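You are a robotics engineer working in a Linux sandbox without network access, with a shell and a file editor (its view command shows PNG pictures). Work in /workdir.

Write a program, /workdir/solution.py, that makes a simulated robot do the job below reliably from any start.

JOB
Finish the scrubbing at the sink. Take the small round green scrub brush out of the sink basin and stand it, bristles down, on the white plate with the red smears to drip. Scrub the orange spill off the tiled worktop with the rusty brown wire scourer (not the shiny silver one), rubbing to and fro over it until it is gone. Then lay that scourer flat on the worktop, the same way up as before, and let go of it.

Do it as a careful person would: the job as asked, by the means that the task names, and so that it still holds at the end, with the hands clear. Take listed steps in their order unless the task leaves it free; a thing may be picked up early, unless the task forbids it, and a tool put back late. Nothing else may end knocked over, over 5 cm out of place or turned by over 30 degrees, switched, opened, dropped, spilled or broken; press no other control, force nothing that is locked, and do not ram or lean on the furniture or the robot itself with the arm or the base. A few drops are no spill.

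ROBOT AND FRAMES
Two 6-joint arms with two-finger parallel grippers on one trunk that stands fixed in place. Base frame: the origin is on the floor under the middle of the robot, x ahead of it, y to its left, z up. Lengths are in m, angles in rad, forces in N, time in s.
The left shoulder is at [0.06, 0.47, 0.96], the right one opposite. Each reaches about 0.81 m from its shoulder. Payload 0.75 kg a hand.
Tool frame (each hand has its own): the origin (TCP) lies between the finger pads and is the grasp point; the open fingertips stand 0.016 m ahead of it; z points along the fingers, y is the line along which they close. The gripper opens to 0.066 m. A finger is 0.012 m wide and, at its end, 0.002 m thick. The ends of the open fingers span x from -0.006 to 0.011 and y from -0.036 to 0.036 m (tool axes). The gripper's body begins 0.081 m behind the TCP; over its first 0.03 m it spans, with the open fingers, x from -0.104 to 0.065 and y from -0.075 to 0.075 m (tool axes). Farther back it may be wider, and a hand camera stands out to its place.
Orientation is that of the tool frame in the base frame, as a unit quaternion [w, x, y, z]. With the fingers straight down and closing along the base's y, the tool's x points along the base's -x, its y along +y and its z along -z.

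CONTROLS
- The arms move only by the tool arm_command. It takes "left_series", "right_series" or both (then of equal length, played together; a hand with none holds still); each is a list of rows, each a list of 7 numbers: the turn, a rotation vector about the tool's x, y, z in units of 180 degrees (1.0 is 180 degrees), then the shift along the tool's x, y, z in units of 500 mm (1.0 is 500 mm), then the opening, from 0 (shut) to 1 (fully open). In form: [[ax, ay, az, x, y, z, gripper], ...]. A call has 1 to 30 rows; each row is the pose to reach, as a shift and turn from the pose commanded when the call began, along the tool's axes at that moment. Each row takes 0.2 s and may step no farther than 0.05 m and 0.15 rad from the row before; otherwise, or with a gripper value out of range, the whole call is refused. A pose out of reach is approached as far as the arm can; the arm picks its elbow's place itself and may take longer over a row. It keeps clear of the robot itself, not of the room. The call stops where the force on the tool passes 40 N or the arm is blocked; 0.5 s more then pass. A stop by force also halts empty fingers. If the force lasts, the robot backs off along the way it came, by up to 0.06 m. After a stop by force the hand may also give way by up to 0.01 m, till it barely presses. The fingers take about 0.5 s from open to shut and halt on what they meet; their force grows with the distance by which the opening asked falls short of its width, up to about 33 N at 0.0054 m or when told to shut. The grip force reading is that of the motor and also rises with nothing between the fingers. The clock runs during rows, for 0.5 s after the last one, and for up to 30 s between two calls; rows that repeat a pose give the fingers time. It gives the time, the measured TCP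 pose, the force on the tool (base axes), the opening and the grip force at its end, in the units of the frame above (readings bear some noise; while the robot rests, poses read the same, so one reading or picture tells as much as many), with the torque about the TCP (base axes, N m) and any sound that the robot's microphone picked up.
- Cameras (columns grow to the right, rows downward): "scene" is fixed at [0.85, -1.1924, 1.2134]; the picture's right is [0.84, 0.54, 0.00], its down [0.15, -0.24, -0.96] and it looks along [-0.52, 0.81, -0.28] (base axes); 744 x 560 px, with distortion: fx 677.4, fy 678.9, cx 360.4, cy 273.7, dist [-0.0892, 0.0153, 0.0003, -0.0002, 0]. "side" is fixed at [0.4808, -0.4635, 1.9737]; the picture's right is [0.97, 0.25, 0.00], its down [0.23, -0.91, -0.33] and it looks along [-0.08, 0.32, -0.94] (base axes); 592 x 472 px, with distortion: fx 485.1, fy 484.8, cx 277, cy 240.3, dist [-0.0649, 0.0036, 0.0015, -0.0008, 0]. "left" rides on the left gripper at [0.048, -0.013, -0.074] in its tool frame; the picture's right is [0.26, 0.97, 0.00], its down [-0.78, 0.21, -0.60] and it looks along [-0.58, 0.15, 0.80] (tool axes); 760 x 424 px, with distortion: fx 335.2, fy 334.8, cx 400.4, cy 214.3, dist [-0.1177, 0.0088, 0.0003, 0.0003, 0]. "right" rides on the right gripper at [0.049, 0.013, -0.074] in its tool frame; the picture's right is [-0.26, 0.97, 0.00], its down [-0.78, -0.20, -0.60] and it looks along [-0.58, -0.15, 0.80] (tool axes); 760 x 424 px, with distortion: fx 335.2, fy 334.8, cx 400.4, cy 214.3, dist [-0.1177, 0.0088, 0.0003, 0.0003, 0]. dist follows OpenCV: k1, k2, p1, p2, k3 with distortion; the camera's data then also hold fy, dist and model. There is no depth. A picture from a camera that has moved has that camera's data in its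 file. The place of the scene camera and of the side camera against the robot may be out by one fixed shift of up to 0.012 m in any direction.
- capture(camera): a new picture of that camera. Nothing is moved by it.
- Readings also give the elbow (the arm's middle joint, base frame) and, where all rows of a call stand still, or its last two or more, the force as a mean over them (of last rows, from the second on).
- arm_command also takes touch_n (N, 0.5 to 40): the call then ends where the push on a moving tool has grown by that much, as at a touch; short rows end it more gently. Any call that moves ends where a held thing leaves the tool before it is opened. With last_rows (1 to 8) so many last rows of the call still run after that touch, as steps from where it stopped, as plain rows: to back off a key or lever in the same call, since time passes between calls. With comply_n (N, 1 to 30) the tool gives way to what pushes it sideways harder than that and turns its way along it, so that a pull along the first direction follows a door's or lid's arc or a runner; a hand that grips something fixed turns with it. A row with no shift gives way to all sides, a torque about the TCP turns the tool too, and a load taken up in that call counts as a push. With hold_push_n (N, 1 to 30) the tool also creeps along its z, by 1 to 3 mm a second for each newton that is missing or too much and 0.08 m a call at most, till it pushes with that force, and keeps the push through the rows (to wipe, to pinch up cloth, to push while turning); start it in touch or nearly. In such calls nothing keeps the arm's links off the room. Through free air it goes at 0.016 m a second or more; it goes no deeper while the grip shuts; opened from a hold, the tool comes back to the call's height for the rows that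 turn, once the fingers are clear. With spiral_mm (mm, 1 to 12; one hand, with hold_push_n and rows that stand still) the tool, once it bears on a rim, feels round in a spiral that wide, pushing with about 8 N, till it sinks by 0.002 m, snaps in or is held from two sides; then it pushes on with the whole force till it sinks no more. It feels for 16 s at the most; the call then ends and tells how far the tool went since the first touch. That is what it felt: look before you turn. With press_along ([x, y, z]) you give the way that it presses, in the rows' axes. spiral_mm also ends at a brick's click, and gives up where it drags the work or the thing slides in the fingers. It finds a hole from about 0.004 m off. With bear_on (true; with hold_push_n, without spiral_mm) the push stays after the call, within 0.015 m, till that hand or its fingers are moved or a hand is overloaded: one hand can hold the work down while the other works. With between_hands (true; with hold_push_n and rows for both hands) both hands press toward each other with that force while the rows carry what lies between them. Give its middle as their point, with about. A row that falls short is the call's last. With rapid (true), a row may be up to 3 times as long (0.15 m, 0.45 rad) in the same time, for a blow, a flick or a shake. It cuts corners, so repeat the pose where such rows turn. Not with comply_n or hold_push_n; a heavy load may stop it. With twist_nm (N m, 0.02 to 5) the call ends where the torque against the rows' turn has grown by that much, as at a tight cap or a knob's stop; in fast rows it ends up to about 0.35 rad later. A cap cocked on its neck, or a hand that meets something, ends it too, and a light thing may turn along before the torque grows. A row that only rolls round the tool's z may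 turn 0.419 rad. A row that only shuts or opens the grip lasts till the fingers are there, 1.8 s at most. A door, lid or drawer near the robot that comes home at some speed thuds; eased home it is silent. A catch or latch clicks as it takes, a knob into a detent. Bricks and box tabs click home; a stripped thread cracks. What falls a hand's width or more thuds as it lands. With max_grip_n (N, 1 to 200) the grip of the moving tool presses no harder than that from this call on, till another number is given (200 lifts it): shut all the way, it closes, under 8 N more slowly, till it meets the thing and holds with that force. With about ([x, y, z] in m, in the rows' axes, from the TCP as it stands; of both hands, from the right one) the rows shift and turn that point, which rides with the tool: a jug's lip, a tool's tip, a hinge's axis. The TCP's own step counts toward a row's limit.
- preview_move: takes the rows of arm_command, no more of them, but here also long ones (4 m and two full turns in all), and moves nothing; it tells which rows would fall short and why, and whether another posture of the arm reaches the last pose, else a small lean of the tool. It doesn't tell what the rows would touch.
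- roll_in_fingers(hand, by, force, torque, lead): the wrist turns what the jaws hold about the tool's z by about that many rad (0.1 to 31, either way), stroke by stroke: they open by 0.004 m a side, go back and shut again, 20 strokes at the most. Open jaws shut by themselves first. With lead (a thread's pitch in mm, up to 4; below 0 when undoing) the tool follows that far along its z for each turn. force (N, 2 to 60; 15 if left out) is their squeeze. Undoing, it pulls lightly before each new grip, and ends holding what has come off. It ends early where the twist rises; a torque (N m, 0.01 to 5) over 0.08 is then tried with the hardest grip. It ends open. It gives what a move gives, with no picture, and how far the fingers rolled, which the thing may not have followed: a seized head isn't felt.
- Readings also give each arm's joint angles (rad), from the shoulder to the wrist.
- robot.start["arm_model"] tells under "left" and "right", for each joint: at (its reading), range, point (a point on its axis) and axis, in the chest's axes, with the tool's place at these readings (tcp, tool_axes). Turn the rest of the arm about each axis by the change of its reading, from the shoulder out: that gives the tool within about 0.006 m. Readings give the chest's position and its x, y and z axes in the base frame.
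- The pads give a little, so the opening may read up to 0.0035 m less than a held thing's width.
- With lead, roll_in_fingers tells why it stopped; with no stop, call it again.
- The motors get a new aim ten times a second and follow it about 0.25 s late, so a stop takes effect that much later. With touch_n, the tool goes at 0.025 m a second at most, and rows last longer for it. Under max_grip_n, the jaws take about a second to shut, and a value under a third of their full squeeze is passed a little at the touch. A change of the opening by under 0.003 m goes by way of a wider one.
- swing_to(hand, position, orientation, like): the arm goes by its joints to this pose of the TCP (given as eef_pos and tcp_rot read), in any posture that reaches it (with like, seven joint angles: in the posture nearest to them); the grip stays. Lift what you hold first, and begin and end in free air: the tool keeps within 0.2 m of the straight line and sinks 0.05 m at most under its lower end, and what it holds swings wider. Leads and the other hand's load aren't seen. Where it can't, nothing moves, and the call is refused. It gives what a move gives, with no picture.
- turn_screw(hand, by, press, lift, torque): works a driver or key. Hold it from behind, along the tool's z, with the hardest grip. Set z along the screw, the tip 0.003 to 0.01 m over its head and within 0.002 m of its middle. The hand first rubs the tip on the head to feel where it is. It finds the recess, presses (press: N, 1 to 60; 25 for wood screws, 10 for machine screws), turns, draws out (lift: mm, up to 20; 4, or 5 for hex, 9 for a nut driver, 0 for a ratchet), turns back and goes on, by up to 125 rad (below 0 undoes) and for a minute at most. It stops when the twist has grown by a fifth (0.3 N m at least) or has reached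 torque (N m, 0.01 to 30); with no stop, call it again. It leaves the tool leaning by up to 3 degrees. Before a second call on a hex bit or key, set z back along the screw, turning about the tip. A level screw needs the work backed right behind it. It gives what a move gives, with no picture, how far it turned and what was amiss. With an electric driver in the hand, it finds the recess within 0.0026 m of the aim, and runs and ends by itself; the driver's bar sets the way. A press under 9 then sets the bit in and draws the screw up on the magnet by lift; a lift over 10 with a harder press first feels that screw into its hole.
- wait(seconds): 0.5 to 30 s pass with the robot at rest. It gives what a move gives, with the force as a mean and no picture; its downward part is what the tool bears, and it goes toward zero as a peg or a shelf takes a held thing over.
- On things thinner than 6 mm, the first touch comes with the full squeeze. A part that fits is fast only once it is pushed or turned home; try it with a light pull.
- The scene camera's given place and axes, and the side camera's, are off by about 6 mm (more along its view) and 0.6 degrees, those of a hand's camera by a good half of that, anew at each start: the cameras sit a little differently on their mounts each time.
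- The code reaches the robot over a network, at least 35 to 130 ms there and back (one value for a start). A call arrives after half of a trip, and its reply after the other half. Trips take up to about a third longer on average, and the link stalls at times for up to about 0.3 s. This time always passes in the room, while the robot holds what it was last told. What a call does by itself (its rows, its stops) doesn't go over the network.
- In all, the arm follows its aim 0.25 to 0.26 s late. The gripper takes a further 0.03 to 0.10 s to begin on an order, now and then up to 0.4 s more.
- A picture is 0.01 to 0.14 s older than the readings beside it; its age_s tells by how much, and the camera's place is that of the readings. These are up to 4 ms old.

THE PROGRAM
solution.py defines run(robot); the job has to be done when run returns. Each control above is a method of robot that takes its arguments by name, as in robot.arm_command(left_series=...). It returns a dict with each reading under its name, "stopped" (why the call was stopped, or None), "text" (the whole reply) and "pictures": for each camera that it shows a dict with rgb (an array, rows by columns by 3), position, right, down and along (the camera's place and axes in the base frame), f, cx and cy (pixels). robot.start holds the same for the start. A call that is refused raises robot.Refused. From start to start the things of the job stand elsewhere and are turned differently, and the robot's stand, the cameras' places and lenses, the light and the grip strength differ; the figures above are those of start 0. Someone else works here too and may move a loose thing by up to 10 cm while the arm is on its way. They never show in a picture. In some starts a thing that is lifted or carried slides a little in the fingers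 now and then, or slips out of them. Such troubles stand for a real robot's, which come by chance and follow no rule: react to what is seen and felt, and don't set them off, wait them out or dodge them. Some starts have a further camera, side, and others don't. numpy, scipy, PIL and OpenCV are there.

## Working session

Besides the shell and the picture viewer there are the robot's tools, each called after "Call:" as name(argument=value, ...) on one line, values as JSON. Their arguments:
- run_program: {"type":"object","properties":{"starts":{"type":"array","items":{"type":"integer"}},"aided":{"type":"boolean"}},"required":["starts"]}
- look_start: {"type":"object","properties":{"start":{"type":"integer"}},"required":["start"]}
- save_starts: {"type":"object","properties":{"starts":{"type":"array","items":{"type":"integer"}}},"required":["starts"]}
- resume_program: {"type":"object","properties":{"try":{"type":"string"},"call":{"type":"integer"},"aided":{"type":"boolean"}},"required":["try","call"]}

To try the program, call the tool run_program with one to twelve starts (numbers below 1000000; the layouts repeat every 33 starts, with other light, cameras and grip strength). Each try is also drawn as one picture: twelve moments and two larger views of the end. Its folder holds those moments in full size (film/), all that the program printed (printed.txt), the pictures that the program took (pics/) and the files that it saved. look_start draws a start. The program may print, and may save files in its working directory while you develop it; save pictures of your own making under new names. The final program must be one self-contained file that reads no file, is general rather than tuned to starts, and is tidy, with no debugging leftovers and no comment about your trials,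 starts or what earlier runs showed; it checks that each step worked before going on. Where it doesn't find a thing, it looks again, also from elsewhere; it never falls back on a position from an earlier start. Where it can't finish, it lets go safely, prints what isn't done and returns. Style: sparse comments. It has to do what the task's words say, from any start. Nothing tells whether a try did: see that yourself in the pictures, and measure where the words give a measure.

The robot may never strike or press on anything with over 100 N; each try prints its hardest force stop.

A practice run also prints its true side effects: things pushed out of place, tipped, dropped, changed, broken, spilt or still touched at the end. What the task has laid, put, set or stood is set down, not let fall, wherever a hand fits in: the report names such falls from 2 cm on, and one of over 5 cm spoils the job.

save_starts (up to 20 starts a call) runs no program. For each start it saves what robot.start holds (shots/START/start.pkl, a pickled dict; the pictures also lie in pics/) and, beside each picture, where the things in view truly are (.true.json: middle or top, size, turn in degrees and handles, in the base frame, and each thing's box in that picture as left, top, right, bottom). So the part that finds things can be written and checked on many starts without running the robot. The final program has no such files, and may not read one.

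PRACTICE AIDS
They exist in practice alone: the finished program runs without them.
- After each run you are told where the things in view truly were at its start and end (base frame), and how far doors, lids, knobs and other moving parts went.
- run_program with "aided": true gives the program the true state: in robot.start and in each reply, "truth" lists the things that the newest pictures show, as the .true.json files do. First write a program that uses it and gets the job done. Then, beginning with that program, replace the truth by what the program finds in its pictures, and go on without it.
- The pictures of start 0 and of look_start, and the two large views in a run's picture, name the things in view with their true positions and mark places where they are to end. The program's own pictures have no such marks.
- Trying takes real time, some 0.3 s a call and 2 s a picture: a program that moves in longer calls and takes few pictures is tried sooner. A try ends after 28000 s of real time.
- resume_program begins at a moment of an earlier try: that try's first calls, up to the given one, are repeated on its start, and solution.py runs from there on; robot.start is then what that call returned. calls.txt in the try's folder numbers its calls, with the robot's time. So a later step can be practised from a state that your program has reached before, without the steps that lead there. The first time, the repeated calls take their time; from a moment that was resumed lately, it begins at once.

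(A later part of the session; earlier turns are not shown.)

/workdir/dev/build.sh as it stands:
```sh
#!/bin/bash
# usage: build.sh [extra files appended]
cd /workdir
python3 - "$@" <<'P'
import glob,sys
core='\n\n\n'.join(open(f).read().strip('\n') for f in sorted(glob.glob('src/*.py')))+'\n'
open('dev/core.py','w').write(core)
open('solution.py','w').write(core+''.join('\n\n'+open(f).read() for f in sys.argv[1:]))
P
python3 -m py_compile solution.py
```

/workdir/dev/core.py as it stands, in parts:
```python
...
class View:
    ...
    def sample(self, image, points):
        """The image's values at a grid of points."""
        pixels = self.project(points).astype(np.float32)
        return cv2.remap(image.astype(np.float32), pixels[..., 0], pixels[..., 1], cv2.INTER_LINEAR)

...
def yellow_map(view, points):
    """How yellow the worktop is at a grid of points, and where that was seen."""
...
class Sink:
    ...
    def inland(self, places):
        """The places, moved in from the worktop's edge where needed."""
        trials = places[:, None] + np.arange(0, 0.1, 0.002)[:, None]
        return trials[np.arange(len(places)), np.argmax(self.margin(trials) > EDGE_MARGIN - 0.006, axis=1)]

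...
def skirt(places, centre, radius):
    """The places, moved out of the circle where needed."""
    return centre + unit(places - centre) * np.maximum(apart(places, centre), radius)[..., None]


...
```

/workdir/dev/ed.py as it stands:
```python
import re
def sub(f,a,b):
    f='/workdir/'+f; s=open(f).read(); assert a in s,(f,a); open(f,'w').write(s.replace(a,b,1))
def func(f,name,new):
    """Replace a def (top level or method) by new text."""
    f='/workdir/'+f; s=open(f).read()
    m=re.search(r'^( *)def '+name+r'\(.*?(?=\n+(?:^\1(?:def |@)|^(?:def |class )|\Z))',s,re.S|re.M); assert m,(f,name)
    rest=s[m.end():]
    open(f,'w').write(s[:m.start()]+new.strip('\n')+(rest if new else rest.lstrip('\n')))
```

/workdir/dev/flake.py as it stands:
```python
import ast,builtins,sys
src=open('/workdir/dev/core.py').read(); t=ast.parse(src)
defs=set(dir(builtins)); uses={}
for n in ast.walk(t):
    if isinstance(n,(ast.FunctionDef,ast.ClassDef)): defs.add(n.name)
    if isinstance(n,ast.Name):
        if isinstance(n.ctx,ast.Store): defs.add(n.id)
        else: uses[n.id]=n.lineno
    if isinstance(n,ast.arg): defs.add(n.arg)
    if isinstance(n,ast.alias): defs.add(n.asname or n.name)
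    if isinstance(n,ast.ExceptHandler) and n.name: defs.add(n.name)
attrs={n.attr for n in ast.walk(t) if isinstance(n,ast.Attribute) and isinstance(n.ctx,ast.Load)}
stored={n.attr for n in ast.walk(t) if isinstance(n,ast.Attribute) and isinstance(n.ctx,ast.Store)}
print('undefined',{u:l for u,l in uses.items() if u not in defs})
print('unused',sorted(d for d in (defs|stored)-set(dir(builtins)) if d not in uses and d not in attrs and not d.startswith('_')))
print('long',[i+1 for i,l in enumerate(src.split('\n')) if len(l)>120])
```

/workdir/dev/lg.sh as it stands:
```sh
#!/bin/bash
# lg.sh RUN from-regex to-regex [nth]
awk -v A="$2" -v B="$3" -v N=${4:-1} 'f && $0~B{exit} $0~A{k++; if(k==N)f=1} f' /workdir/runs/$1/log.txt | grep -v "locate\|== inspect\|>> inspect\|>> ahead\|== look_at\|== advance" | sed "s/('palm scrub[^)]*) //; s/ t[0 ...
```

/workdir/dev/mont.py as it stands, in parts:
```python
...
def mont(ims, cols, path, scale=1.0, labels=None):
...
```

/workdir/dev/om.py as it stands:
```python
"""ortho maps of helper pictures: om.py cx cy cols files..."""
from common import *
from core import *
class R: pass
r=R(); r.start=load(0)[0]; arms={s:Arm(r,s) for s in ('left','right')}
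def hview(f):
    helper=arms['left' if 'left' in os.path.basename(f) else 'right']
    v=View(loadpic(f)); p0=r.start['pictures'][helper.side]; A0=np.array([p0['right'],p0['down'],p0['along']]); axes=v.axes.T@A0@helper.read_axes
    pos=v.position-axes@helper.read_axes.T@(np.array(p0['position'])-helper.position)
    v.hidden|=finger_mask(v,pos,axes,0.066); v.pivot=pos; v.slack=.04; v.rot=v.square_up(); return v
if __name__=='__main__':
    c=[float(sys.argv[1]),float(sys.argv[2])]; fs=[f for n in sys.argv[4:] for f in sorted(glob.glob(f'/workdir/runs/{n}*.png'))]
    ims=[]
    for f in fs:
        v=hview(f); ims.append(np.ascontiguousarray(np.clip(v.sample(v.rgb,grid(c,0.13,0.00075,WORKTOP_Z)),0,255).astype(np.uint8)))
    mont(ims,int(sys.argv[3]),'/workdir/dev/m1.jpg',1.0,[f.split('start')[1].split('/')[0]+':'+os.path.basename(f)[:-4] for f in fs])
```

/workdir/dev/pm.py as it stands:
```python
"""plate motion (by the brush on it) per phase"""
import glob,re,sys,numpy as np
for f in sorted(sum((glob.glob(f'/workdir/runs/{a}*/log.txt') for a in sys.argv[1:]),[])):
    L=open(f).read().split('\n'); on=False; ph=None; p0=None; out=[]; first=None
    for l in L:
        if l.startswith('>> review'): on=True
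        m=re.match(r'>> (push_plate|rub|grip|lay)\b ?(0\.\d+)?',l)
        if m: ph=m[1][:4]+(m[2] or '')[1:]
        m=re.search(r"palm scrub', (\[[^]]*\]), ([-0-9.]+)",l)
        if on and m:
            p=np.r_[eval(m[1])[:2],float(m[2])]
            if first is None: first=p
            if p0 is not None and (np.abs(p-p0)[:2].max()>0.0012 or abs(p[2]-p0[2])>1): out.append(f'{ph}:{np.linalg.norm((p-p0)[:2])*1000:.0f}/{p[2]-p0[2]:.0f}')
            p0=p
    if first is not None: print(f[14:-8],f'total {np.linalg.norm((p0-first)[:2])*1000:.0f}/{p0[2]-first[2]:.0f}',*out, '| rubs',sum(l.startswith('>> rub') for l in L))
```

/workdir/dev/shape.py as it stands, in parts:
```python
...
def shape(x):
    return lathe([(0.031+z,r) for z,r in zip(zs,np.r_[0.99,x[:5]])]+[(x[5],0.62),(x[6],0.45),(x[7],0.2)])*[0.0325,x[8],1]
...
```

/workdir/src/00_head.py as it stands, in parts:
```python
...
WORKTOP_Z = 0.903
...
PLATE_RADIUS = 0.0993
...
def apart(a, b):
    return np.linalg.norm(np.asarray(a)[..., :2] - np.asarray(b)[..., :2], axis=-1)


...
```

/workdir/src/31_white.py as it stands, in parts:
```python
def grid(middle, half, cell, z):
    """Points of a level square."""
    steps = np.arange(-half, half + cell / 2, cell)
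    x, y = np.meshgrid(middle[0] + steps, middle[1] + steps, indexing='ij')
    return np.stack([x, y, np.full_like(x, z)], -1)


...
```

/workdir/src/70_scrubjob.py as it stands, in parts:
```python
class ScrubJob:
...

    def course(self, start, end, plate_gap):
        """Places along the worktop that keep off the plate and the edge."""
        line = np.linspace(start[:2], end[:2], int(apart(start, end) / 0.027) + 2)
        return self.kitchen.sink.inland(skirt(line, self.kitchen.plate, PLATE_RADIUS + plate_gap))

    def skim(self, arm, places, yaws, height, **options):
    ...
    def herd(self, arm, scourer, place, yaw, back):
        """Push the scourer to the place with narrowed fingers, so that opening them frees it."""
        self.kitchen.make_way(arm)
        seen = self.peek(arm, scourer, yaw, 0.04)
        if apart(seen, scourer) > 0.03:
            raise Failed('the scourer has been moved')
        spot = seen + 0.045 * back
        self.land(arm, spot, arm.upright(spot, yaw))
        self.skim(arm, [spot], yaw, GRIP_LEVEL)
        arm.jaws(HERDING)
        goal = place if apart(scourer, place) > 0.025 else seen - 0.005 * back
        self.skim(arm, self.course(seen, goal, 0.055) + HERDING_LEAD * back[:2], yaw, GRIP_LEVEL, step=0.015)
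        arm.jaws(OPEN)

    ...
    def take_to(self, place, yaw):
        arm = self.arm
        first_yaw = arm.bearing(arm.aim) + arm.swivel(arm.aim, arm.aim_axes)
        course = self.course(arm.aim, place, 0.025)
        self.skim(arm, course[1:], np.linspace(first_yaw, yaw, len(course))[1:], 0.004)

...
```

```bash
cd /workdir/dev; cat fin.py; cat pn.py; ./lg.sh 084_start152 ">> scrub" ">> lay" | cut -c1-150; sed -n 360,372p ../runs/084_start152/log.txt | cut -c1-150
```

```text
"""ortho maps of the last lookout picture of runs: fin.py cols RUNprefix..."""
from om import *
import json
ims=[];names=[]
for d in [d for n in sys.argv[2:] for d in sorted(glob.glob(f'/workdir/runs/{n}*'))]:
    s=int(d.split('start')[1])%33
    P=(0.55,-0.08) if s in (0,2,3,6,7,11,13,18,19,21,28,29,30,31,32) else (0.55,0.12) if s in (1,8,9,12,14,17,20,22,24) else (0.55,0.17) if s in (10,16,25) else (0.55,0.22) if s in (4,26,27) else (0.6,0.17)
    helper='left' if P[1]<0 else 'right'
    f=sorted(glob.glob(d+f'/pics/*_{helper}.png'))[-1]
    v=hview(f); ims.append(np.ascontiguousarray(np.clip(v.sample(v.rgb,grid([P[0]-0.145,P[1]],0.105,0.0008,WORKTOP_Z)),0,255).astype(np.uint8)))
    names.append(d.split('start')[1]+':'+os.path.basename(f)[:-4])
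mont(ims,int(sys.argv[1]),'/workdir/dev/m1.jpg',1.0,names)
"""picture files of log call numbers: pn.py RUN n..."""
import sys,glob,os,re
d='/workdir/runs/'+sys.argv[1]
pics=sorted([f for f in glob.glob(d+'/pics/*.png') if not os.path.basename(f).startswith('000')],key=lambda f:int(os.path.basename(f).split('_')[0]))
ns=[l.split()[0][1:] for l in open(d+'/log.txt') if re.match(r'#\d+ pic',l)]
print(*[pics[ns.index(n)-len(ns)][14:-4] for n in sys.argv[2:]])

>> scrub
#139 r n10 [.2752 -.1196 1.1156] y64 t10 lag [-.9 1.0 -10.0] Fz -10.1 w .0657 .1 | right S[.344 .201 .924])
>> rub .041
#141 l n20 [.304 .1303 .9225] y-55 t1 lag [.8 3.5 2.1] Fz .0 w .0384 11.6 
#142 l n28 [.3048 .1291 .9211] y-55 t0 lag [1.6 2.3 3.2] Fz -.9 w .0376 11.9 
#143 l n1 [.304 .1059 .9234] y-56 t0 lag [1.2 3.0 2.0] Fz -1.1 w .038 11.9 
#144 l n30 [.3352 .1265 .9211] y-51 t0 lag [2.3 1.8 2.2] Fz 2.3 w .0365 11.9 
#145 l n2 [.3063 .1055 .921] y-56 t0 lag [3.5 2.6 2.1] Fz 1.7 w .0365 12.1 
#146 l n1 [.326 .0999 .924] y-55 t0 lag [-2.7 2.8 1.6] Fz -1.8 w .0365 12.3 
#147 l n28 [.3311 .0998 .9209] y-54 t0 lag [2.4 2.7 1.0] Fz 3.0 w .0365 12.6 
#148 l n1 [.3516 .0926 .9241] y-53 t0 lag [-2.4 .9 .7] Fz -2.5 w .0365 12.6 
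#149 l n28 [.3552 .0942 .9228] y-52 t-0 lag [1.2 2.5 1.9] Fz -2.3 w .0365 12.2 
#150 l n1 [.3661 .0796 .9266] y-52 t0 lag [.1 3.3 2.6] Fz -3.2 w .0365 12.3 
#151 l n20 [.3679 .0783 .9236] y-52 t0 lag [1.9 2.0 2.1] Fz .3 w .0365 12.2 
#152 l n1 [.3663 .0551 .9245] y-54 t0 lag [-.0 3.0 .7] Fz -3.0 w .0365 12.0 
#153 l n16 [.3664 .0548 .9213] y-53 t-0 lag [.1 2.7 .0] Fz -2.5 w .035 12.6 
#154 l n1 [.3666 .0314 .9266] y-55 t0 lag [-.7 2.5 1.8] Fz -4.8 w .0353 13.0 
#155 l n16 [.3692 .0307 .9226] y-55 t0 lag [1.9 1.8 .3] Fz 4.4 w .0353 12.6 
#156 l n2 [.3973 .0282 .9272] y-53 t-0 lag [-1.0 .8 1.6] Fz -5.5 w .0353 13.2 
#157 l n12 [.4006 .0299 .9237] y-53 t-0 lag [2.3 2.5 .6] Fz 2.8 w .0353 12.8 
#158 l n6 [.302 .1053 .9246] y-57 t-0 lag [3.4 -.3 -.7] Fz -.5 w .0353 13.3 
#159 l n1 [.3049 .0997 .9273] y-57 t0 lag [.8 2.5 2.0] Fz -2.9 w .0353 13.1 
#160 l n30 [.3805 .0285 .9216] y-54 t-0 lag [4.4 1.3 -1.2] Fz 2.0 w .035 12.5 
#161 l n6 [.3073 .0969 .9235] y-57 t-0 lag [3.2 -.3 .7] Fz -.3 w .0353 12.5 
#162 l n6 [.452 .0423 .9275] y-48 t4 lag [-2.1 1.1 2.3] Fz -4.6 w .0353 12.6 
#163 l n28 [.4553 .0445 .9251] y-47 t4 lag [1.2 3.3 2.4] Fz -4.2 w .0353 12.6 
 == plan_aside [.473 .2375]
#164 l n8 [.4735 .236 .9229] y-30 t-0 lag [.5 -1.5 -.6] Fz 1.0 w .0353 12.9 
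#165 r n1 [.2742 -.1218 1.1268] y64 t12 lag [-1.9 -1.2 1.2] Fz .8 w .0657 .0 | right S[.468 .238 .923])
 == residue 0 hidden 0 
>> let_go
   == spot [0.3995, 0.2761, 0.9205]
   == seek [0.3995, 0.2761, 0.9205]
>> review [0.3995, 0.2761, 0.9205]
>> park left
#183 l n9 t296.0 [0.3087, 0.4687, 1.0832] <y-0 t1 l-1> lag [-1.2, -1.4, 3.2] F [11.9, 1.0, 6.8] w 0.0661 0.1  
>> overlook
#184 r n12 t299.1 [0.2756, -0.1228, 1.1192] <y64 t11 l-1> lag [-0.5, -2.2, -6.4] F [-9.2, -13.9, -11.8] w 0.0661 0.1  
#185 pic right ('palm scrub', [0.572, 0.112, 0.936], 117.0, 0) ('worn rusty', [0.404, 0.276, 0.921], None, None)
   == locate ([0.5717, 0.115, -0.0], 0.6667)
   == overlook View
   == residue 0 hidden 0 
>> do ([0.5717, 0.115, 0.936])
>> seek ([0.5717, 0.115, 0.936])
```

```bash
cd /workdir/dev; cat om.py | head -40; cat > sp.py <<'E'
"""before/after yellow maps from lookout pictures: sp.py RUN..."""
from om import *
import re
ims=[];names=[]
for r in sys.argv[1:]:
  for d in sorted(glob.glob(f'/workdir/runs/{r}*')):
    s=int(d.split('start')[1])%33
    P=(0.55,-0.08) if s in (0,2,3,6,7,11,13,18,19,21,28,29,30,31,32) else (0.55,0.12) if s in (1,8,9,12,14,17,20,22,24) else (0.55,0.17) if s in (10,16,25) else (0.55,0.22) if s in (4,26,27) else (0.6,0.17)
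    helper='left' if P[1]<0 else 'right'
    f=sorted(glob.glob(d+f'/pics/*_{helper}.png'))[-1]
    v=hview(f); g=grid([P[0]-0.145,P[1]],0.105,0.002,WORKTOP_Z)
    y,seen=yellow_map(v,g); y=y-np.median(y)
    rgb=np.clip(v.sample(v.rgb,grid([P[0]-0.145,P[1]],0.105,0.0007,WORKTOP_Z)),0,255).astype(np.uint8)
    m=cv2.applyColorMap(np.clip(y/0.37/0.5*255,0,255).astype(np.uint8),cv2.COLORMAP_JET)[...,::-1]
    ims+= [np.ascontiguousarray(rgb),np.ascontiguousarray(cv2.resize(m,rgb.shape[1::-1],interpolation=cv2.INTER_NEAREST))]; names+=[d.split('start')[1],'']
mont(ims,4,'/workdir/dev/m1.jpg',1.0,names)
E
python3 sp.py 084_start152 084_start175 084_start173 084_start158
```

```text
"""ortho maps of helper pictures: om.py cx cy cols files..."""
from common import *
from core import *
class R: pass
r=R(); r.start=load(0)[0]; arms={s:Arm(r,s) for s in ('left','right')}
def hview(f):
    helper=arms['left' if 'left' in os.path.basename(f) else 'right']
    v=View(loadpic(f)); p0=r.start['pictures'][helper.side]; A0=np.array([p0['right'],p0['down'],p0['along']]); axes=v.axes.T@A0@helper.read_axes
    pos=v.position-axes@helper.read_axes.T@(np.array(p0['position'])-helper.position)
    v.hidden|=finger_mask(v,pos,axes,0.066); v.pivot=pos; v.slack=.04; v.rot=v.square_up(); return v
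if __name__=='__main__':
    c=[float(sys.argv[1]),float(sys.argv[2])]; fs=[f for n in sys.argv[4:] for f in sorted(glob.glob(f'/workdir/runs/{n}*.png'))]
    ims=[]
    for f in fs:
        v=hview(f); ims.append(np.ascontiguousarray(np.clip(v.sample(v.rgb,grid(c,0.13,0.00075,WORKTOP_Z)),0,255).astype(np.uint8)))
    mont(ims,int(sys.argv[3]),'/workdir/dev/m1.jpg',1.0,[f.split('start')[1].split('/')[0]+':'+os.path.basename(f)[:-4] for f in fs])
```

View /workdir/dev/m1.jpg

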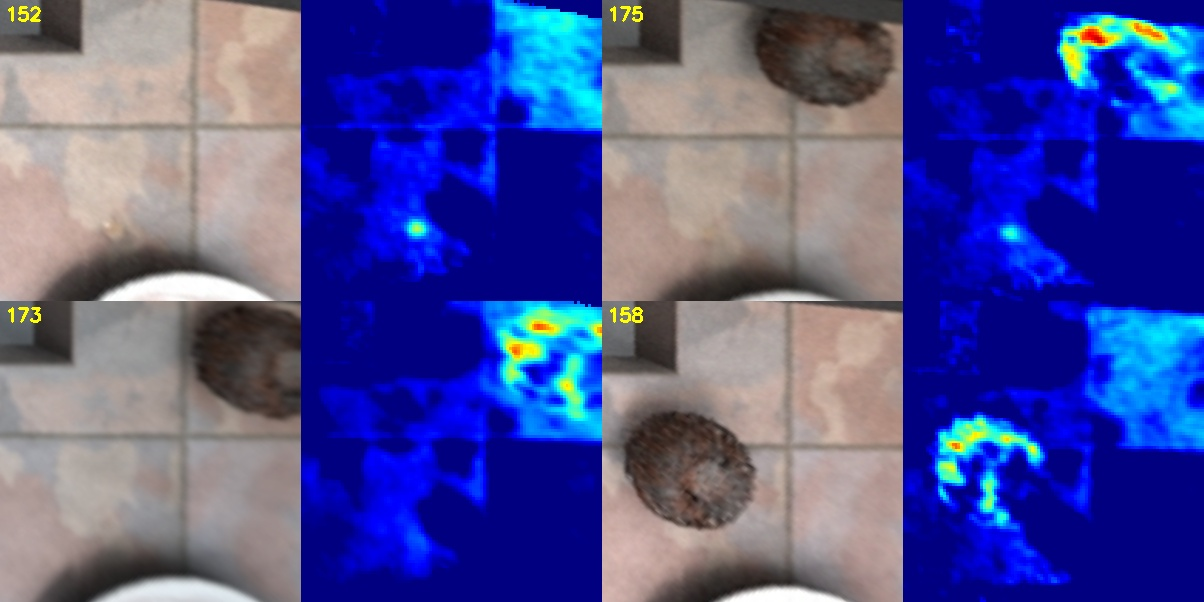

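```bash
cd /workdir/dev; cat > p.py <<'E'
from ed import *
sub('src/70_scrubjob.py','''    def course(self, start, end, plate_gap):
        """Places along the worktop that keep off the plate and the edge."""
        line = np.linspace(start[:2], end[:2], int(apart(start, end) / 0.027) + 2)
        return self.kitchen.sink.inland(skirt(line, self.kitchen.plate, PLATE_RADIUS + plate_gap))
''','''    def course(self, start, end):
        """Places along the worktop that keep off the edge, and no nearer the plate than the ends need."""
        plate, count = self.kitchen.plate, int(apart(start, end) / 0.027) + 2
        gaps = np.linspace(*np.clip([apart(start, plate), apart(end, plate)] - np.array(PLATE_RADIUS), 0.025, 0.055), count)
        return self.kitchen.sink.inland(skirt(np.linspace(start[:2], end[:2], count), plate, PLATE_RADIUS + gaps))
''')
E
cat > p.py <<'E'
from ed import *
sub('src/70_scrubjob.py','''    def course(self, start, end, plate_gap):
        """Places along the worktop that keep off the plate and the edge."""
        line = np.linspace(start[:2], end[:2], int(apart(start, end) / 0.027) + 2)
        return self.kitchen.sink.inland(skirt(line, self.kitchen.plate, PLATE_RADIUS + plate_gap))
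''','''    def course(self, start, end):
        """Places along the worktop that keep off the edge and come no nearer the plate than their ends."""
        plate = self.kitchen.plate
        line = np.linspace(start[:2], end[:2], int(apart(start, end) / 0.027) + 2)
        gaps = np.clip(apart(line[[0, -1]], plate) - PLATE_RADIUS, 0.025, 0.055)
        return self.kitchen.sink.inland(skirt(line, plate, PLATE_RADIUS + np.linspace(*gaps, len(line))))
''')
sub('src/70_scrubjob.py','self.course(seen, goal, 0.055)','self.course(seen, goal)')
sub('src/70_scrubjob.py','self.course(arm.aim, place, 0.025)','self.course(arm.aim, place)')
E
python3 p.py; cd ..; dev/build.sh dev/dbg.py; python3 dev/flake.py
```

```text
undefined {}
unused []
long []
```

Call:
run_program(starts=[177,178,179,180,181,182,183,184,185,186,187,188])

```text
start 177: the program ran to its end; ended at 300 s after 188 calls; force stops 0; side effects: none; picture: runs/085_start177/film.png
truly, at the start (base frame, m): palm scrub brush middle [0.561, -0.23, 0.723], turned -17.0 degrees; side plate middle [0.55, 0.12, 0.913], turned -90.0 degrees; worn rusty scourer middle [0.456, 0.373, 0.92], turned -90.0 degrees; tiled worktop top [0.62, 0.77, 0.903], turned -90.0 degrees; dish brush middle [0.685, 0.275, 0.923], turned -86.0 degrees; top drawer middle [0.552, 0.32, 0.767], slid to 0.0 (shut 0.0, open 0.64)
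truly, at the end (base frame, m): palm scrub brush middle [0.576, 0.117, 0.936], turned 119.0 degrees; side plate middle [0.577, 0.117, 0.913], turned -91.0 degrees; worn rusty scourer middle [0.344, 0.156, 0.92]; tiled worktop top [0.62, 0.77, 0.903], turned -90.0 degrees; cereal bowl middle [0.6, 0.5, 0.937], turned -90.0 degrees; rubber sink stopper middle [0.37, 0.75, 0.917], turned -90.0 degrees; top drawer middle [0.552, 0.32, 0.767], slid to 0.0 (shut 0.0, open 0.64)
truly, parts that move: top drawer slides from 0 (shut) to 640 (open) mm: 0 at the start, 0 to 0 on the way, 0 at the end; cream cleanser flip lid turns from 0 (shut) to 150 (open) degrees: -0 at the start, -0 to -0 on the way, -0 at the end; tap spout turns from 0 (shut) to 55 (open) degrees: 0 at the start, 0 to 0 on the way, 0 at the end; temperature knob turns from 0 (shut) to 80 (open) degrees: -0 at the start, -0 to -0 on the way, -0 at the end; second drawer slides from 0 (shut) to 640 (open) mm: 0 at the start, 0 to 0 on the way, 0 at the end; spray bottle trigger turns from 0 (shut) to 20 (open) degrees: -0 at the start, -0 to -0 on the way, -0 at the end
real 692 s; failures: []

start 178: the program ran to its end; ended at 545 s after 332 calls; force stops 0; side effects: none; picture: runs/085_start178/film.png
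truly, at the start (base frame, m): palm scrub brush middle [0.509, -0.405, 0.723], turned 89.0 degrees; side plate middle [0.55, -0.08, 0.913], turned -90.0 degrees; worn rusty scourer middle [0.368, 0.042, 0.92], turned 100.0 degrees; tiled worktop top [0.62, 0.57, 0.903], turned -90.0 degrees; top drawer middle [0.552, 0.12, 0.767], slid to 0.0 (shut 0.0, open 0.64); dish brush middle [0.685, 0.075, 0.923], turned -86.0 degrees; cereal bowl middle [0.6, 0.3, 0.937], turned -90.0 degrees
truly, at the end (base frame, m): palm scrub brush middle [0.573, -0.063, 0.936], turned 26.0 degrees; side plate middle [0.578, -0.071, 0.913], turned -81.0 degrees; worn rusty scourer middle [0.354, -0.015, 0.921]; rubber sink stopper middle [0.37, 0.55, 0.917], turned -90.0 degrees; sponge middle [0.4, 0.75, 0.919], turned -90.0 degrees; cereal bowl middle [0.6, 0.3, 0.937], turned -90.0 degrees
truly, parts that move: top drawer slides from 0 (shut) to 640 (open) mm: 0 at the start, 0 to 0 on the way, 0 at the end; cream cleanser flip lid turns from 0 (shut) to 150 (open) degrees: -0 at the start, -0 to -0 on the way, -0 at the end; tap spout turns from 0 (shut) to 55 (open) degrees: 0 at the start, 0 to 0 on the way, 0 at the end; left sink cupboard door turns from 0 (shut) to 88 (open) degrees: 0 at the start, 0 to 0 on the way, 0 at the end; temperature knob turns from 0 (shut) to 80 (open) degrees: -0 at the start, -0 to -0 on the way, -0 at the end; tap lever turns from 0 (shut) to 28 (open) degrees: 0 at the start, 0 to 0 on the way, 0 at the end; spray bottle trigger turns from 0 (shut) to 20 (open) degrees: -0 at the start, -0 to -0 on the way, -0 at the end
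Trying again: the right hand lost what it held.
Trying again: the scourer is not in the fingers.
Trying again: the scourer is not in the fingers.
real 1192 s; failures: ['the right hand lost what it held', 'the scourer is not in the fingers']

start 179: the program ran to its end; ended at 430 s after 286 calls; force stops 0; side effects: none; picture: runs/085_start179/film.png
truly, at the start (base frame, m): palm scrub brush middle [0.694, -0.185, 0.723], turned -113.0 degrees; side plate middle [0.55, 0.12, 0.913], turned -90.0 degrees; worn rusty scourer middle [0.391, 0.235, 0.92], turned 12.0 degrees; tiled worktop top [0.62, 0.77, 0.903], turned -90.0 degrees; dish brush middle [0.685, 0.275, 0.923], turned -86.0 degrees; top drawer middle [0.552, 0.32, 0.767], slid to 0.0 (shut 0.0, open 0.64); cereal bowl middle [0.6, 0.5, 0.937], turned -90.0 degrees; dish rack middle [0.68, -0.975, 0.966], turned 0.0 degrees
truly, at the end (base frame, m): palm scrub brush middle [0.581, 0.114, 0.936], turned -35.0 degrees; side plate middle [0.577, 0.116, 0.913], turned -92.0 degrees; worn rusty scourer middle [0.359, 0.163, 0.92]; tiled worktop top [0.62, 0.77, 0.903], turned -90.0 degrees; cereal bowl middle [0.6, 0.5, 0.937], turned -90.0 degrees; rubber sink stopper middle [0.37, 0.75, 0.917], turned -90.0 degrees; top drawer middle [0.552, 0.32, 0.767], slid to 0.0 (shut 0.0, open 0.64)
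truly, parts that move: top drawer slides from 0 (shut) to 640 (open) mm: 0 at the start, 0 to 0 on the way, 0 at the end; cream cleanser flip lid turns from 0 (shut) to 150 (open) degrees: -0 at the start, -0 to -0 on the way, -0 at the end; tap spout turns from 0 (shut) to 55 (open) degrees: 0 at the start, 0 to 0 on the way, 0 at the end; temperature knob turns from 0 (shut) to 80 (open) degrees: -0 at the start, -0 to -0 on the way, -0 at the end; tap lever turns from 0 (shut) to 28 (open) degrees: 0 at the start, 0 to 0 on the way, 0 at the end; dispenser neck turns from 0 (shut) to 60 (open) degrees: 0 at the start, 0 to 0 on the way, 0 at the end; soap pump slides from 0 (shut) to 13 (open) mm: -0 at the start, -0 to -0 on the way, -0 at the end; second drawer slides from 0 (shut) to 640 (open) mm: 0 at the start, 0 to 0 on the way, 0 at the end
real 1103 s; failures: []

start 180: the program ran to its end; ended at 320 s after 192 calls; force stops 0; side effects: none; picture: runs/085_start180/film.png
truly, at the start (base frame, m): palm scrub brush middle [0.598, -0.141, 0.723], turned 63.0 degrees; side plate middle [0.6, 0.17, 0.913], turned -90.0 degrees; worn rusty scourer middle [0.613, 0.335, 0.92], turned -151.0 degrees; tiled worktop top [0.67, 0.82, 0.903], turned -90.0 degrees; cereal bowl middle [0.65, 0.55, 0.937], turned -90.0 degrees; top drawer middle [0.602, 0.37, 0.767], slid to 0.0 (shut 0.0, open 0.64); dish brush middle [0.735, 0.325, 0.923], turned -86.0 degrees
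truly, at the end (base frame, m): palm scrub brush middle [0.626, 0.175, 0.936], turned 131.0 degrees; side plate middle [0.627, 0.169, 0.913], turned -90.0 degrees; worn rusty scourer middle [0.353, 0.189, 0.921]; cereal bowl middle [0.65, 0.55, 0.937], turned -90.0 degrees; rubber sink stopper middle [0.42, 0.8, 0.917], turned -90.0 degrees; top drawer middle [0.602, 0.37, 0.767], slid to 0.0 (shut 0.0, open 0.64)
truly, parts that move: top drawer slides from 0 (shut) to 640 (open) mm: 0 at the start, 0 to 0 on the way, 0 at the end; cream cleanser flip lid turns from 0 (shut) to 150 (open) degrees: -0 at the start, -0 to -0 on the way, -0 at the end; tap spout turns from 0 (shut) to 55 (open) degrees: 0 at the start, 0 to 0 on the way, 0 at the end; left sink cupboard door turns from 0 (shut) to 88 (open) degrees: 0 at the start, 0 to 0 on the way, 0 at the end; second drawer slides from 0 (shut) to 640 (open) mm: 0 at the start, 0 to 0 on the way, 0 at the end; spray bottle trigger turns from 0 (shut) to 20 (open) degrees: -0 at the start, -0 to -0 on the way, -0 at the end
real 752 s; failures: []

start 181: the program ran to its end; ended at 296 s after 177 calls; force stops 0; side effects: none; picture: runs/085_start181/film.png
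truly, at the start (base frame, m): palm scrub brush middle [0.553, -0.161, 0.723], turned -147.0 degrees; side plate middle [0.55, 0.17, 0.913], turned -90.0 degrees; worn rusty scourer middle [0.342, 0.336, 0.92], turned -40.0 degrees; dish brush middle [0.685, 0.325, 0.923], turned -86.0 degrees; cereal bowl middle [0.6, 0.55, 0.937], turned -90.0 degrees; top drawer middle [0.552, 0.37, 0.767], slid to 0.0 (shut 0.0, open 0.64); steel scourer middle [0.78, 0.22, 0.92], turned -90.0 degrees; mug middle [0.785, 0.38, 0.95], turned -120.0 degrees; tumbler middle [0.76, 0.51, 0.949], turned -90.0 degrees
truly, at the end (base frame, m): palm scrub brush middle [0.583, 0.178, 0.936], turned -46.0 degrees; side plate middle [0.578, 0.171, 0.913], turned -90.0 degrees; worn rusty scourer middle [0.326, 0.188, 0.92]; cereal bowl middle [0.6, 0.55, 0.937], turned -90.0 degrees; rubber sink stopper middle [0.37, 0.8, 0.917], turned -90.0 degrees; top drawer middle [0.552, 0.37, 0.767], slid to 0.0 (shut 0.0, open 0.64); dish brush middle [0.685, 0.325, 0.923], turned -86.0 degrees
truly, parts that move: top drawer slides from 0 (shut) to 640 (open) mm: 0 at the start, 0 to 0 on the way, 0 at the end; cream cleanser flip lid turns from 0 (shut) to 150 (open) degrees: -0 at the start, -0 to -0 on the way, -0 at the end; tap spout turns from 0 (shut) to 55 (open) degrees: 0 at the start, 0 to 0 on the way, 0 at the end; left sink cupboard door turns from 0 (shut) to 88 (open) degrees: 0 at the start, 0 to 0 on the way, 0 at the end; second drawer slides from 0 (shut) to 640 (open) mm: 0 at the start, 0 to 0 on the way, 0 at the end; spray bottle trigger turns from 0 (shut) to 20 (open) degrees: -0 at the start, -0 to -0 on the way, -0 at the end
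real 728 s; failures: []

start 182: the program ran to its end; ended at 360 s after 222 calls; force stops 0; side effects: none; picture: runs/085_start182/film.png
truly, at the start (base frame, m): palm scrub brush middle [0.54, -0.185, 0.723], turned 150.0 degrees; side plate middle [0.55, 0.12, 0.913], turned -90.0 degrees; worn rusty scourer middle [0.43, 0.368, 0.92], turned -133.0 degrees; tiled worktop top [0.62, 0.77, 0.903], turned -90.0 degrees; cereal bowl middle [0.6, 0.5, 0.937], turned -90.0 degrees; dish brush middle [0.685, 0.275, 0.923], turned -86.0 degrees; top drawer middle [0.552, 0.32, 0.767], slid to 0.0 (shut 0.0, open 0.64)
truly, at the end (base frame, m): palm scrub brush middle [0.582, 0.127, 0.936], turned 135.0 degrees; side plate middle [0.578, 0.122, 0.913], turned -89.0 degrees; worn rusty scourer middle [0.375, 0.19, 0.921]; tiled worktop top [0.62, 0.77, 0.903], turned -90.0 degrees; cereal bowl middle [0.6, 0.5, 0.937], turned -90.0 degrees; rubber sink stopper middle [0.37, 0.75, 0.917], turned -90.0 degrees; top drawer middle [0.552, 0.32, 0.767], slid to 0.0 (shut 0.0, open 0.64)
truly, parts that move: top drawer slides from 0 (shut) to 640 (open) mm: 0 at the start, 0 to 0 on the way, 0 at the end; cream cleanser flip lid turns from 0 (shut) to 150 (open) degrees: -0 at the start, -0 to -0 on the way, -0 at the end; tap spout turns from 0 (shut) to 55 (open) degrees: 0 at the start, 0 to 0 on the way, 0 at the end; temperature knob turns from 0 (shut) to 80 (open) degrees: -0 at the start, -0 to -0 on the way, -0 at the end; tap lever turns from 0 (shut) to 28 (open) degrees: 0 at the start, 0 to 0 on the way, 0 at the end; second drawer slides from 0 (shut) to 640 (open) mm: 0 at the start, 0 to 0 on the way, 0 at the end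; spray bottle trigger turns from 0 (shut) to 20 (open) degrees: -0 at the start, -0 to -0 on the way, -0 at the end
real 854 s; failures: []

start 183: the program ran to its end; ended at 288 s after 178 calls; force stops 0; side effects: none; picture: runs/085_start183/film.png
truly, at the start (base frame, m): palm scrub brush middle [0.592, -0.448, 0.723], turned -100.0 degrees; side plate middle [0.55, -0.08, 0.913], turned -90.0 degrees; worn rusty scourer middle [0.486, 0.126, 0.92], turned -16.0 degrees; top drawer middle [0.552, 0.12, 0.767], slid to 0.0 (shut 0.0, open 0.64); dish brush middle [0.685, 0.075, 0.923], turned -86.0 degrees; cereal bowl middle [0.6, 0.3, 0.937], turned -90.0 degrees
truly, at the end (base frame, m): palm scrub brush middle [0.579, -0.074, 0.936], turned -141.0 degrees; side plate middle [0.578, -0.077, 0.913], turned -89.0 degrees; worn rusty scourer middle [0.356, 0.009, 0.92]; rubber sink stopper middle [0.37, 0.55, 0.917], turned -90.0 degrees; sponge middle [0.4, 0.75, 0.919], turned -90.0 degrees; cereal bowl middle [0.6, 0.3, 0.937], turned -90.0 degrees
truly, parts that move: top drawer slides from 0 (shut) to 640 (open) mm: 0 at the start, 0 to 0 on the way, 0 at the end; cream cleanser flip lid turns from 0 (shut) to 150 (open) degrees: -0 at the start, -0 to -0 on the way, -0 at the end; tap spout turns from 0 (shut) to 55 (open) degrees: 0 at the start, 0 to 0 on the way, 0 at the end; temperature knob turns from 0 (shut) to 80 (open) degrees: -0 at the start, -0 to -0 on the way, -0 at the end; tap lever turns from 0 (shut) to 28 (open) degrees: 0 at the start, 0 to 0 on the way, 0 at the end; soap pump slides from 0 (shut) to 13 (open) mm: -0 at the start, -0 to -0 on the way, -0 at the end; left sink cupboard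 door turns from 0 (shut) to 88 (open) degrees: 0 at the start, 0 to 0 on the way, 0 at the end; second drawer slides from 0 (shut) to 640 (open) mm: 0 at the start, 0 to 0 on the way, 0 at the end
real 734 s; failures: []

start 184: the program ran to its end; ended at 284 s after 178 calls; force stops 0; side effects: none; picture: runs/085_start184/film.png
truly, at the start (base frame, m): palm scrub brush middle [0.539, -0.465, 0.723], turned 135.0 degrees; side plate middle [0.55, -0.08, 0.913], turned -90.0 degrees; worn rusty scourer middle [0.3, 0.12, 0.92], turned -111.0 degrees; tiled worktop top [0.62, 0.57, 0.903], turned -90.0 degrees; top drawer middle [0.552, 0.12, 0.767], slid to 0.0 (shut 0.0, open 0.64); dish brush middle [0.685, 0.075, 0.923], turned -86.0 degrees; cereal bowl middle [0.6, 0.3, 0.937], turned -90.0 degrees
truly, at the end (base frame, m): palm scrub brush middle [0.574, -0.074, 0.936], turned 5.0 degrees; side plate middle [0.576, -0.075, 0.913], turned -88.0 degrees; worn rusty scourer middle [0.337, 0.017, 0.92]; tiled worktop top [0.62, 0.57, 0.903], turned -90.0 degrees; rubber sink stopper middle [0.37, 0.55, 0.917], turned -90.0 degrees; cereal bowl middle [0.6, 0.3, 0.937], turned -90.0 degrees
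truly, parts that move: top drawer slides from 0 (shut) to 640 (open) mm: 0 at the start, 0 to 0 on the way, 0 at the end; cream cleanser flip lid turns from 0 (shut) to 150 (open) degrees: -0 at the start, -0 to -0 on the way, -0 at the end; tap spout turns from 0 (shut) to 55 (open) degrees: 0 at the start, 0 to 0 on the way, 0 at the end; temperature knob turns from 0 (shut) to 80 (open) degrees: -0 at the start, -0 to -0 on the way, -0 at the end; tap lever turns from 0 (shut) to 28 (open) degrees: 0 at the start, 0 to 0 on the way, 0 at the end; dispenser neck turns from 0 (shut) to 60 (open) degrees: 0 at the start, 0 to 0 on the way, 0 at the end; soap pump slides from 0 (shut) to 13 (open) mm: -0 at the start, -0 to -0 on the way, -0 at the end; left sink cupboard door turns from 0 (shut) to 88 (open) degrees: 0 at the start, 0 to 0 on the way, 0 at the end
real 721 s; failures: []

start 185: the program ran to its end; ended at 316 s after 197 calls; force stops 0; side effects: none; picture: runs/085_start185/film.png
truly, at the start (base frame, m): palm scrub brush middle [0.629, -0.222, 0.723], turned -52.0 degrees; side plate middle [0.55, 0.12, 0.913], turned -90.0 degrees; worn rusty scourer middle [0.314, 0.232, 0.92], turned -61.0 degrees; tiled worktop top [0.62, 0.77, 0.903], turned -90.0 degrees; cereal bowl middle [0.6, 0.5, 0.937], turned -90.0 degrees; dish brush middle [0.685, 0.275, 0.923], turned -86.0 degrees; top drawer middle [0.552, 0.32, 0.767], slid to 0.0 (shut 0.0, open 0.64); mug middle [0.785, 0.33, 0.95], turned -120.0 degrees
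truly, at the end (base frame, m): palm scrub brush middle [0.581, 0.108, 0.936], turned -9.0 degrees; side plate middle [0.581, 0.115, 0.913], turned -90.0 degrees; worn rusty scourer middle [0.334, 0.179, 0.921]; tiled worktop top [0.62, 0.77, 0.903], turned -90.0 degrees; cereal bowl middle [0.6, 0.5, 0.937], turned -90.0 degrees; rubber sink stopper middle [0.37, 0.75, 0.917], turned -90.0 degrees; top drawer middle [0.552, 0.32, 0.767], slid to 0.0 (shut 0.0, open 0.64)
truly, parts that move: top drawer slides from 0 (shut) to 640 (open) mm: 0 at the start, 0 to 0 on the way, 0 at the end; cream cleanser flip lid turns from 0 (shut) to 150 (open) degrees: -0 at the start, -0 to -0 on the way, -0 at the end; tap spout turns from 0 (shut) to 55 (open) degrees: 0 at the start, 0 to 0 on the way, 0 at the end; temperature knob turns from 0 (shut) to 80 (open) degrees: -0 at the start, -0 to -0 on the way, -0 at the end; tap lever turns from 0 (shut) to 28 (open) degrees: 0 at the start, 0 to 0 on the way, 0 at the end; left sink cupboard door turns from 0 (shut) to 88 (open) degrees: 0 at the start, 0 to 0 on the way, 0 at the end; second drawer slides from 0 (shut) to 640 (open) mm: 0 at the start, 0 to 0 on the way, 0 at the end; spray bottle trigger turns from 0 (shut) to 20 (open) degrees: -0 at the start, -0 to -0 on the way, -0 at the end
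real 776 s; failures: []

start 186: the program ran to its end; ended at 279 s after 177 calls; force stops 0; side effects: none; picture: runs/085_start186/film.png
truly, at the start (base frame, m): palm scrub brush middle [0.621, -0.42, 0.723], turned -122.0 degrees; side plate middle [0.55, -0.08, 0.913], turned -90.0 degrees; worn rusty scourer middle [0.29, 0.026, 0.92], turned 86.0 degrees; tap spout middle [0.76, -0.55, 1.256], turned to 0.0 degrees (shut 0.0, open 55.0); top drawer middle [0.552, 0.12, 0.767], slid to 0.0 (shut 0.0, open 0.64); cereal bowl middle [0.6, 0.3, 0.937], turned -90.0 degrees; dish brush middle [0.685, 0.075, 0.923], turned -86.0 degrees
truly, at the end (base frame, m): palm scrub brush middle [0.579, -0.083, 0.936], turned -135.0 degrees; side plate middle [0.576, -0.079, 0.913], turned -91.0 degrees; worn rusty scourer middle [0.341, 0.012, 0.921]; rubber sink stopper middle [0.37, 0.55, 0.917], turned -90.0 degrees; sponge middle [0.4, 0.75, 0.919], turned -90.0 degrees; cereal bowl middle [0.6, 0.3, 0.937], turned -90.0 degrees
truly, parts that move: tap spout turns from 0 (shut) to 55 (open) degrees: 0 at the start, 0 to 0 on the way, 0 at the end; top drawer slides from 0 (shut) to 640 (open) mm: 0 at the start, 0 to 0 on the way, 0 at the end; cream cleanser flip lid turns from 0 (shut) to 150 (open) degrees: -0 at the start, -0 to -0 on the way, -0 at the end; temperature knob turns from 0 (shut) to 80 (open) degrees: -0 at the start, -0 to -0 on the way, -0 at the end; tap lever turns from 0 (shut) to 28 (open) degrees: 0 at the start, 0 to 0 on the way, 0 at the end; soap pump slides from 0 (shut) to 13 (open) mm: -0 at the start, -0 to -0 on the way, -0 at the end; left sink cupboard door turns from 0 (shut) to 88 (open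) degrees: 0 at the start, 0 to 0 on the way, 0 at the end; spray bottle trigger turns from 0 (shut) to 20 (open) degrees: -0 at the start, -0 to -0 on the way, -0 at the end
real 672 s; failures: []

start 187: the program ran to its end; ended at 298 s after 183 calls; force stops 0; side effects: none; picture: runs/085_start187/film.png
truly, at the start (base frame, m): palm scrub brush middle [0.533, -0.184, 0.723], turned -2.0 degrees; side plate middle [0.55, 0.12, 0.913], turned -90.0 degrees; worn rusty scourer middle [0.449, 0.326, 0.92], turned 167.0 degrees; cereal bowl middle [0.6, 0.5, 0.937], turned -90.0 degrees; dish brush middle [0.685, 0.275, 0.923], turned -86.0 degrees; top drawer middle [0.552, 0.32, 0.767], slid to 0.0 (shut 0.0, open 0.64)
truly, at the end (base frame, m): palm scrub brush middle [0.579, 0.118, 0.936], turned -41.0 degrees; side plate middle [0.579, 0.119, 0.913], turned -90.0 degrees; worn rusty scourer middle [0.371, 0.16, 0.92]; cereal bowl middle [0.6, 0.5, 0.937], turned -90.0 degrees; rubber sink stopper middle [0.37, 0.75, 0.917], turned -90.0 degrees; top drawer middle [0.552, 0.32, 0.767], slid to 0.0 (shut 0.0, open 0.64)
truly, parts that move: top drawer slides from 0 (shut) to 640 (open) mm: 0 at the start, 0 to 0 on the way, 0 at the end; cream cleanser flip lid turns from 0 (shut) to 150 (open) degrees: -0 at the start, -0 to -0 on the way, -0 at the end; tap spout turns from 0 (shut) to 55 (open) degrees: 0 at the start, 0 to 0 on the way, 0 at the end; left sink cupboard door turns from 0 (shut) to 88 (open) degrees: 0 at the start, 0 to 0 on the way, 0 at the end; temperature knob turns from 0 (shut) to 80 (open) degrees: -0 at the start, -0 to -0 on the way, -0 at the end; second drawer slides from 0 (shut)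 to 640 (open) mm: 0 at the start, 0 to 0 on the way, 0 at the end; spray bottle trigger turns from 0 (shut) to 20 (open) degrees: -0 at the start, -0 to -0 on the way, -0 at the end
real 739 s; failures: []

start 188: the program ran to its end; ended at 287 s after 168 calls; force stops 0; side effects: none; picture: runs/085_start188/film.png
truly, at the start (base frame, m): palm scrub brush middle [0.617, -0.226, 0.723], turned 8.0 degrees; side plate middle [0.6, 0.17, 0.913], turned -90.0 degrees; worn rusty scourer middle [0.376, 0.285, 0.92], turned -105.0 degrees
truly, at the end (base frame, m): palm scrub brush middle [0.624, 0.169, 0.936], turned -22.0 degrees; side plate middle [0.625, 0.17, 0.913], turned -90.0 degrees; worn rusty scourer middle [0.408, 0.262, 0.921]; cereal bowl middle [0.65, 0.55, 0.937], turned -90.0 degrees; rubber sink stopper middle [0.42, 0.8, 0.917], turned -90.0 degrees; top drawer middle [0.602, 0.37, 0.767], slid to 0.0 (shut 0.0, open 0.64)
truly, parts that move: top drawer slides from 0 (shut) to 640 (open) mm: 0 at the start, 0 to 0 on the way, 0 at the end; cream cleanser flip lid turns from 0 (shut) to 150 (open) degrees: -0 at the start, -0 to -0 on the way, -0 at the end; tap spout turns from 0 (shut) to 55 (open) degrees: 0 at the start, 0 to 0 on the way, 0 at the end; temperature knob turns from 0 (shut) to 80 (open) degrees: -0 at the start, -0 to -0 on the way, -0 at the end; tap lever turns from 0 (shut) to 28 (open) degrees: 0 at the start, 0 to 0 on the way, 0 at the end; dispenser neck turns from 0 (shut) to 60 (open) degrees: 0 at the start, 0 to 0 on the way, 0 at the end; soap pump slides from 0 (shut) to 13 (open) mm: -0 at the start, -0 to -0 on the way, -0 at the end; second drawer slides from 0 (shut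) to 640 (open) mm: 0 at the start, 0 to 0 on the way, 0 at the end
real 689 s; failures: []
```

```bash
cd /workdir/dev; python3 pm.py 085; python3 fin.py 4 085
```

```text
(no output)
```

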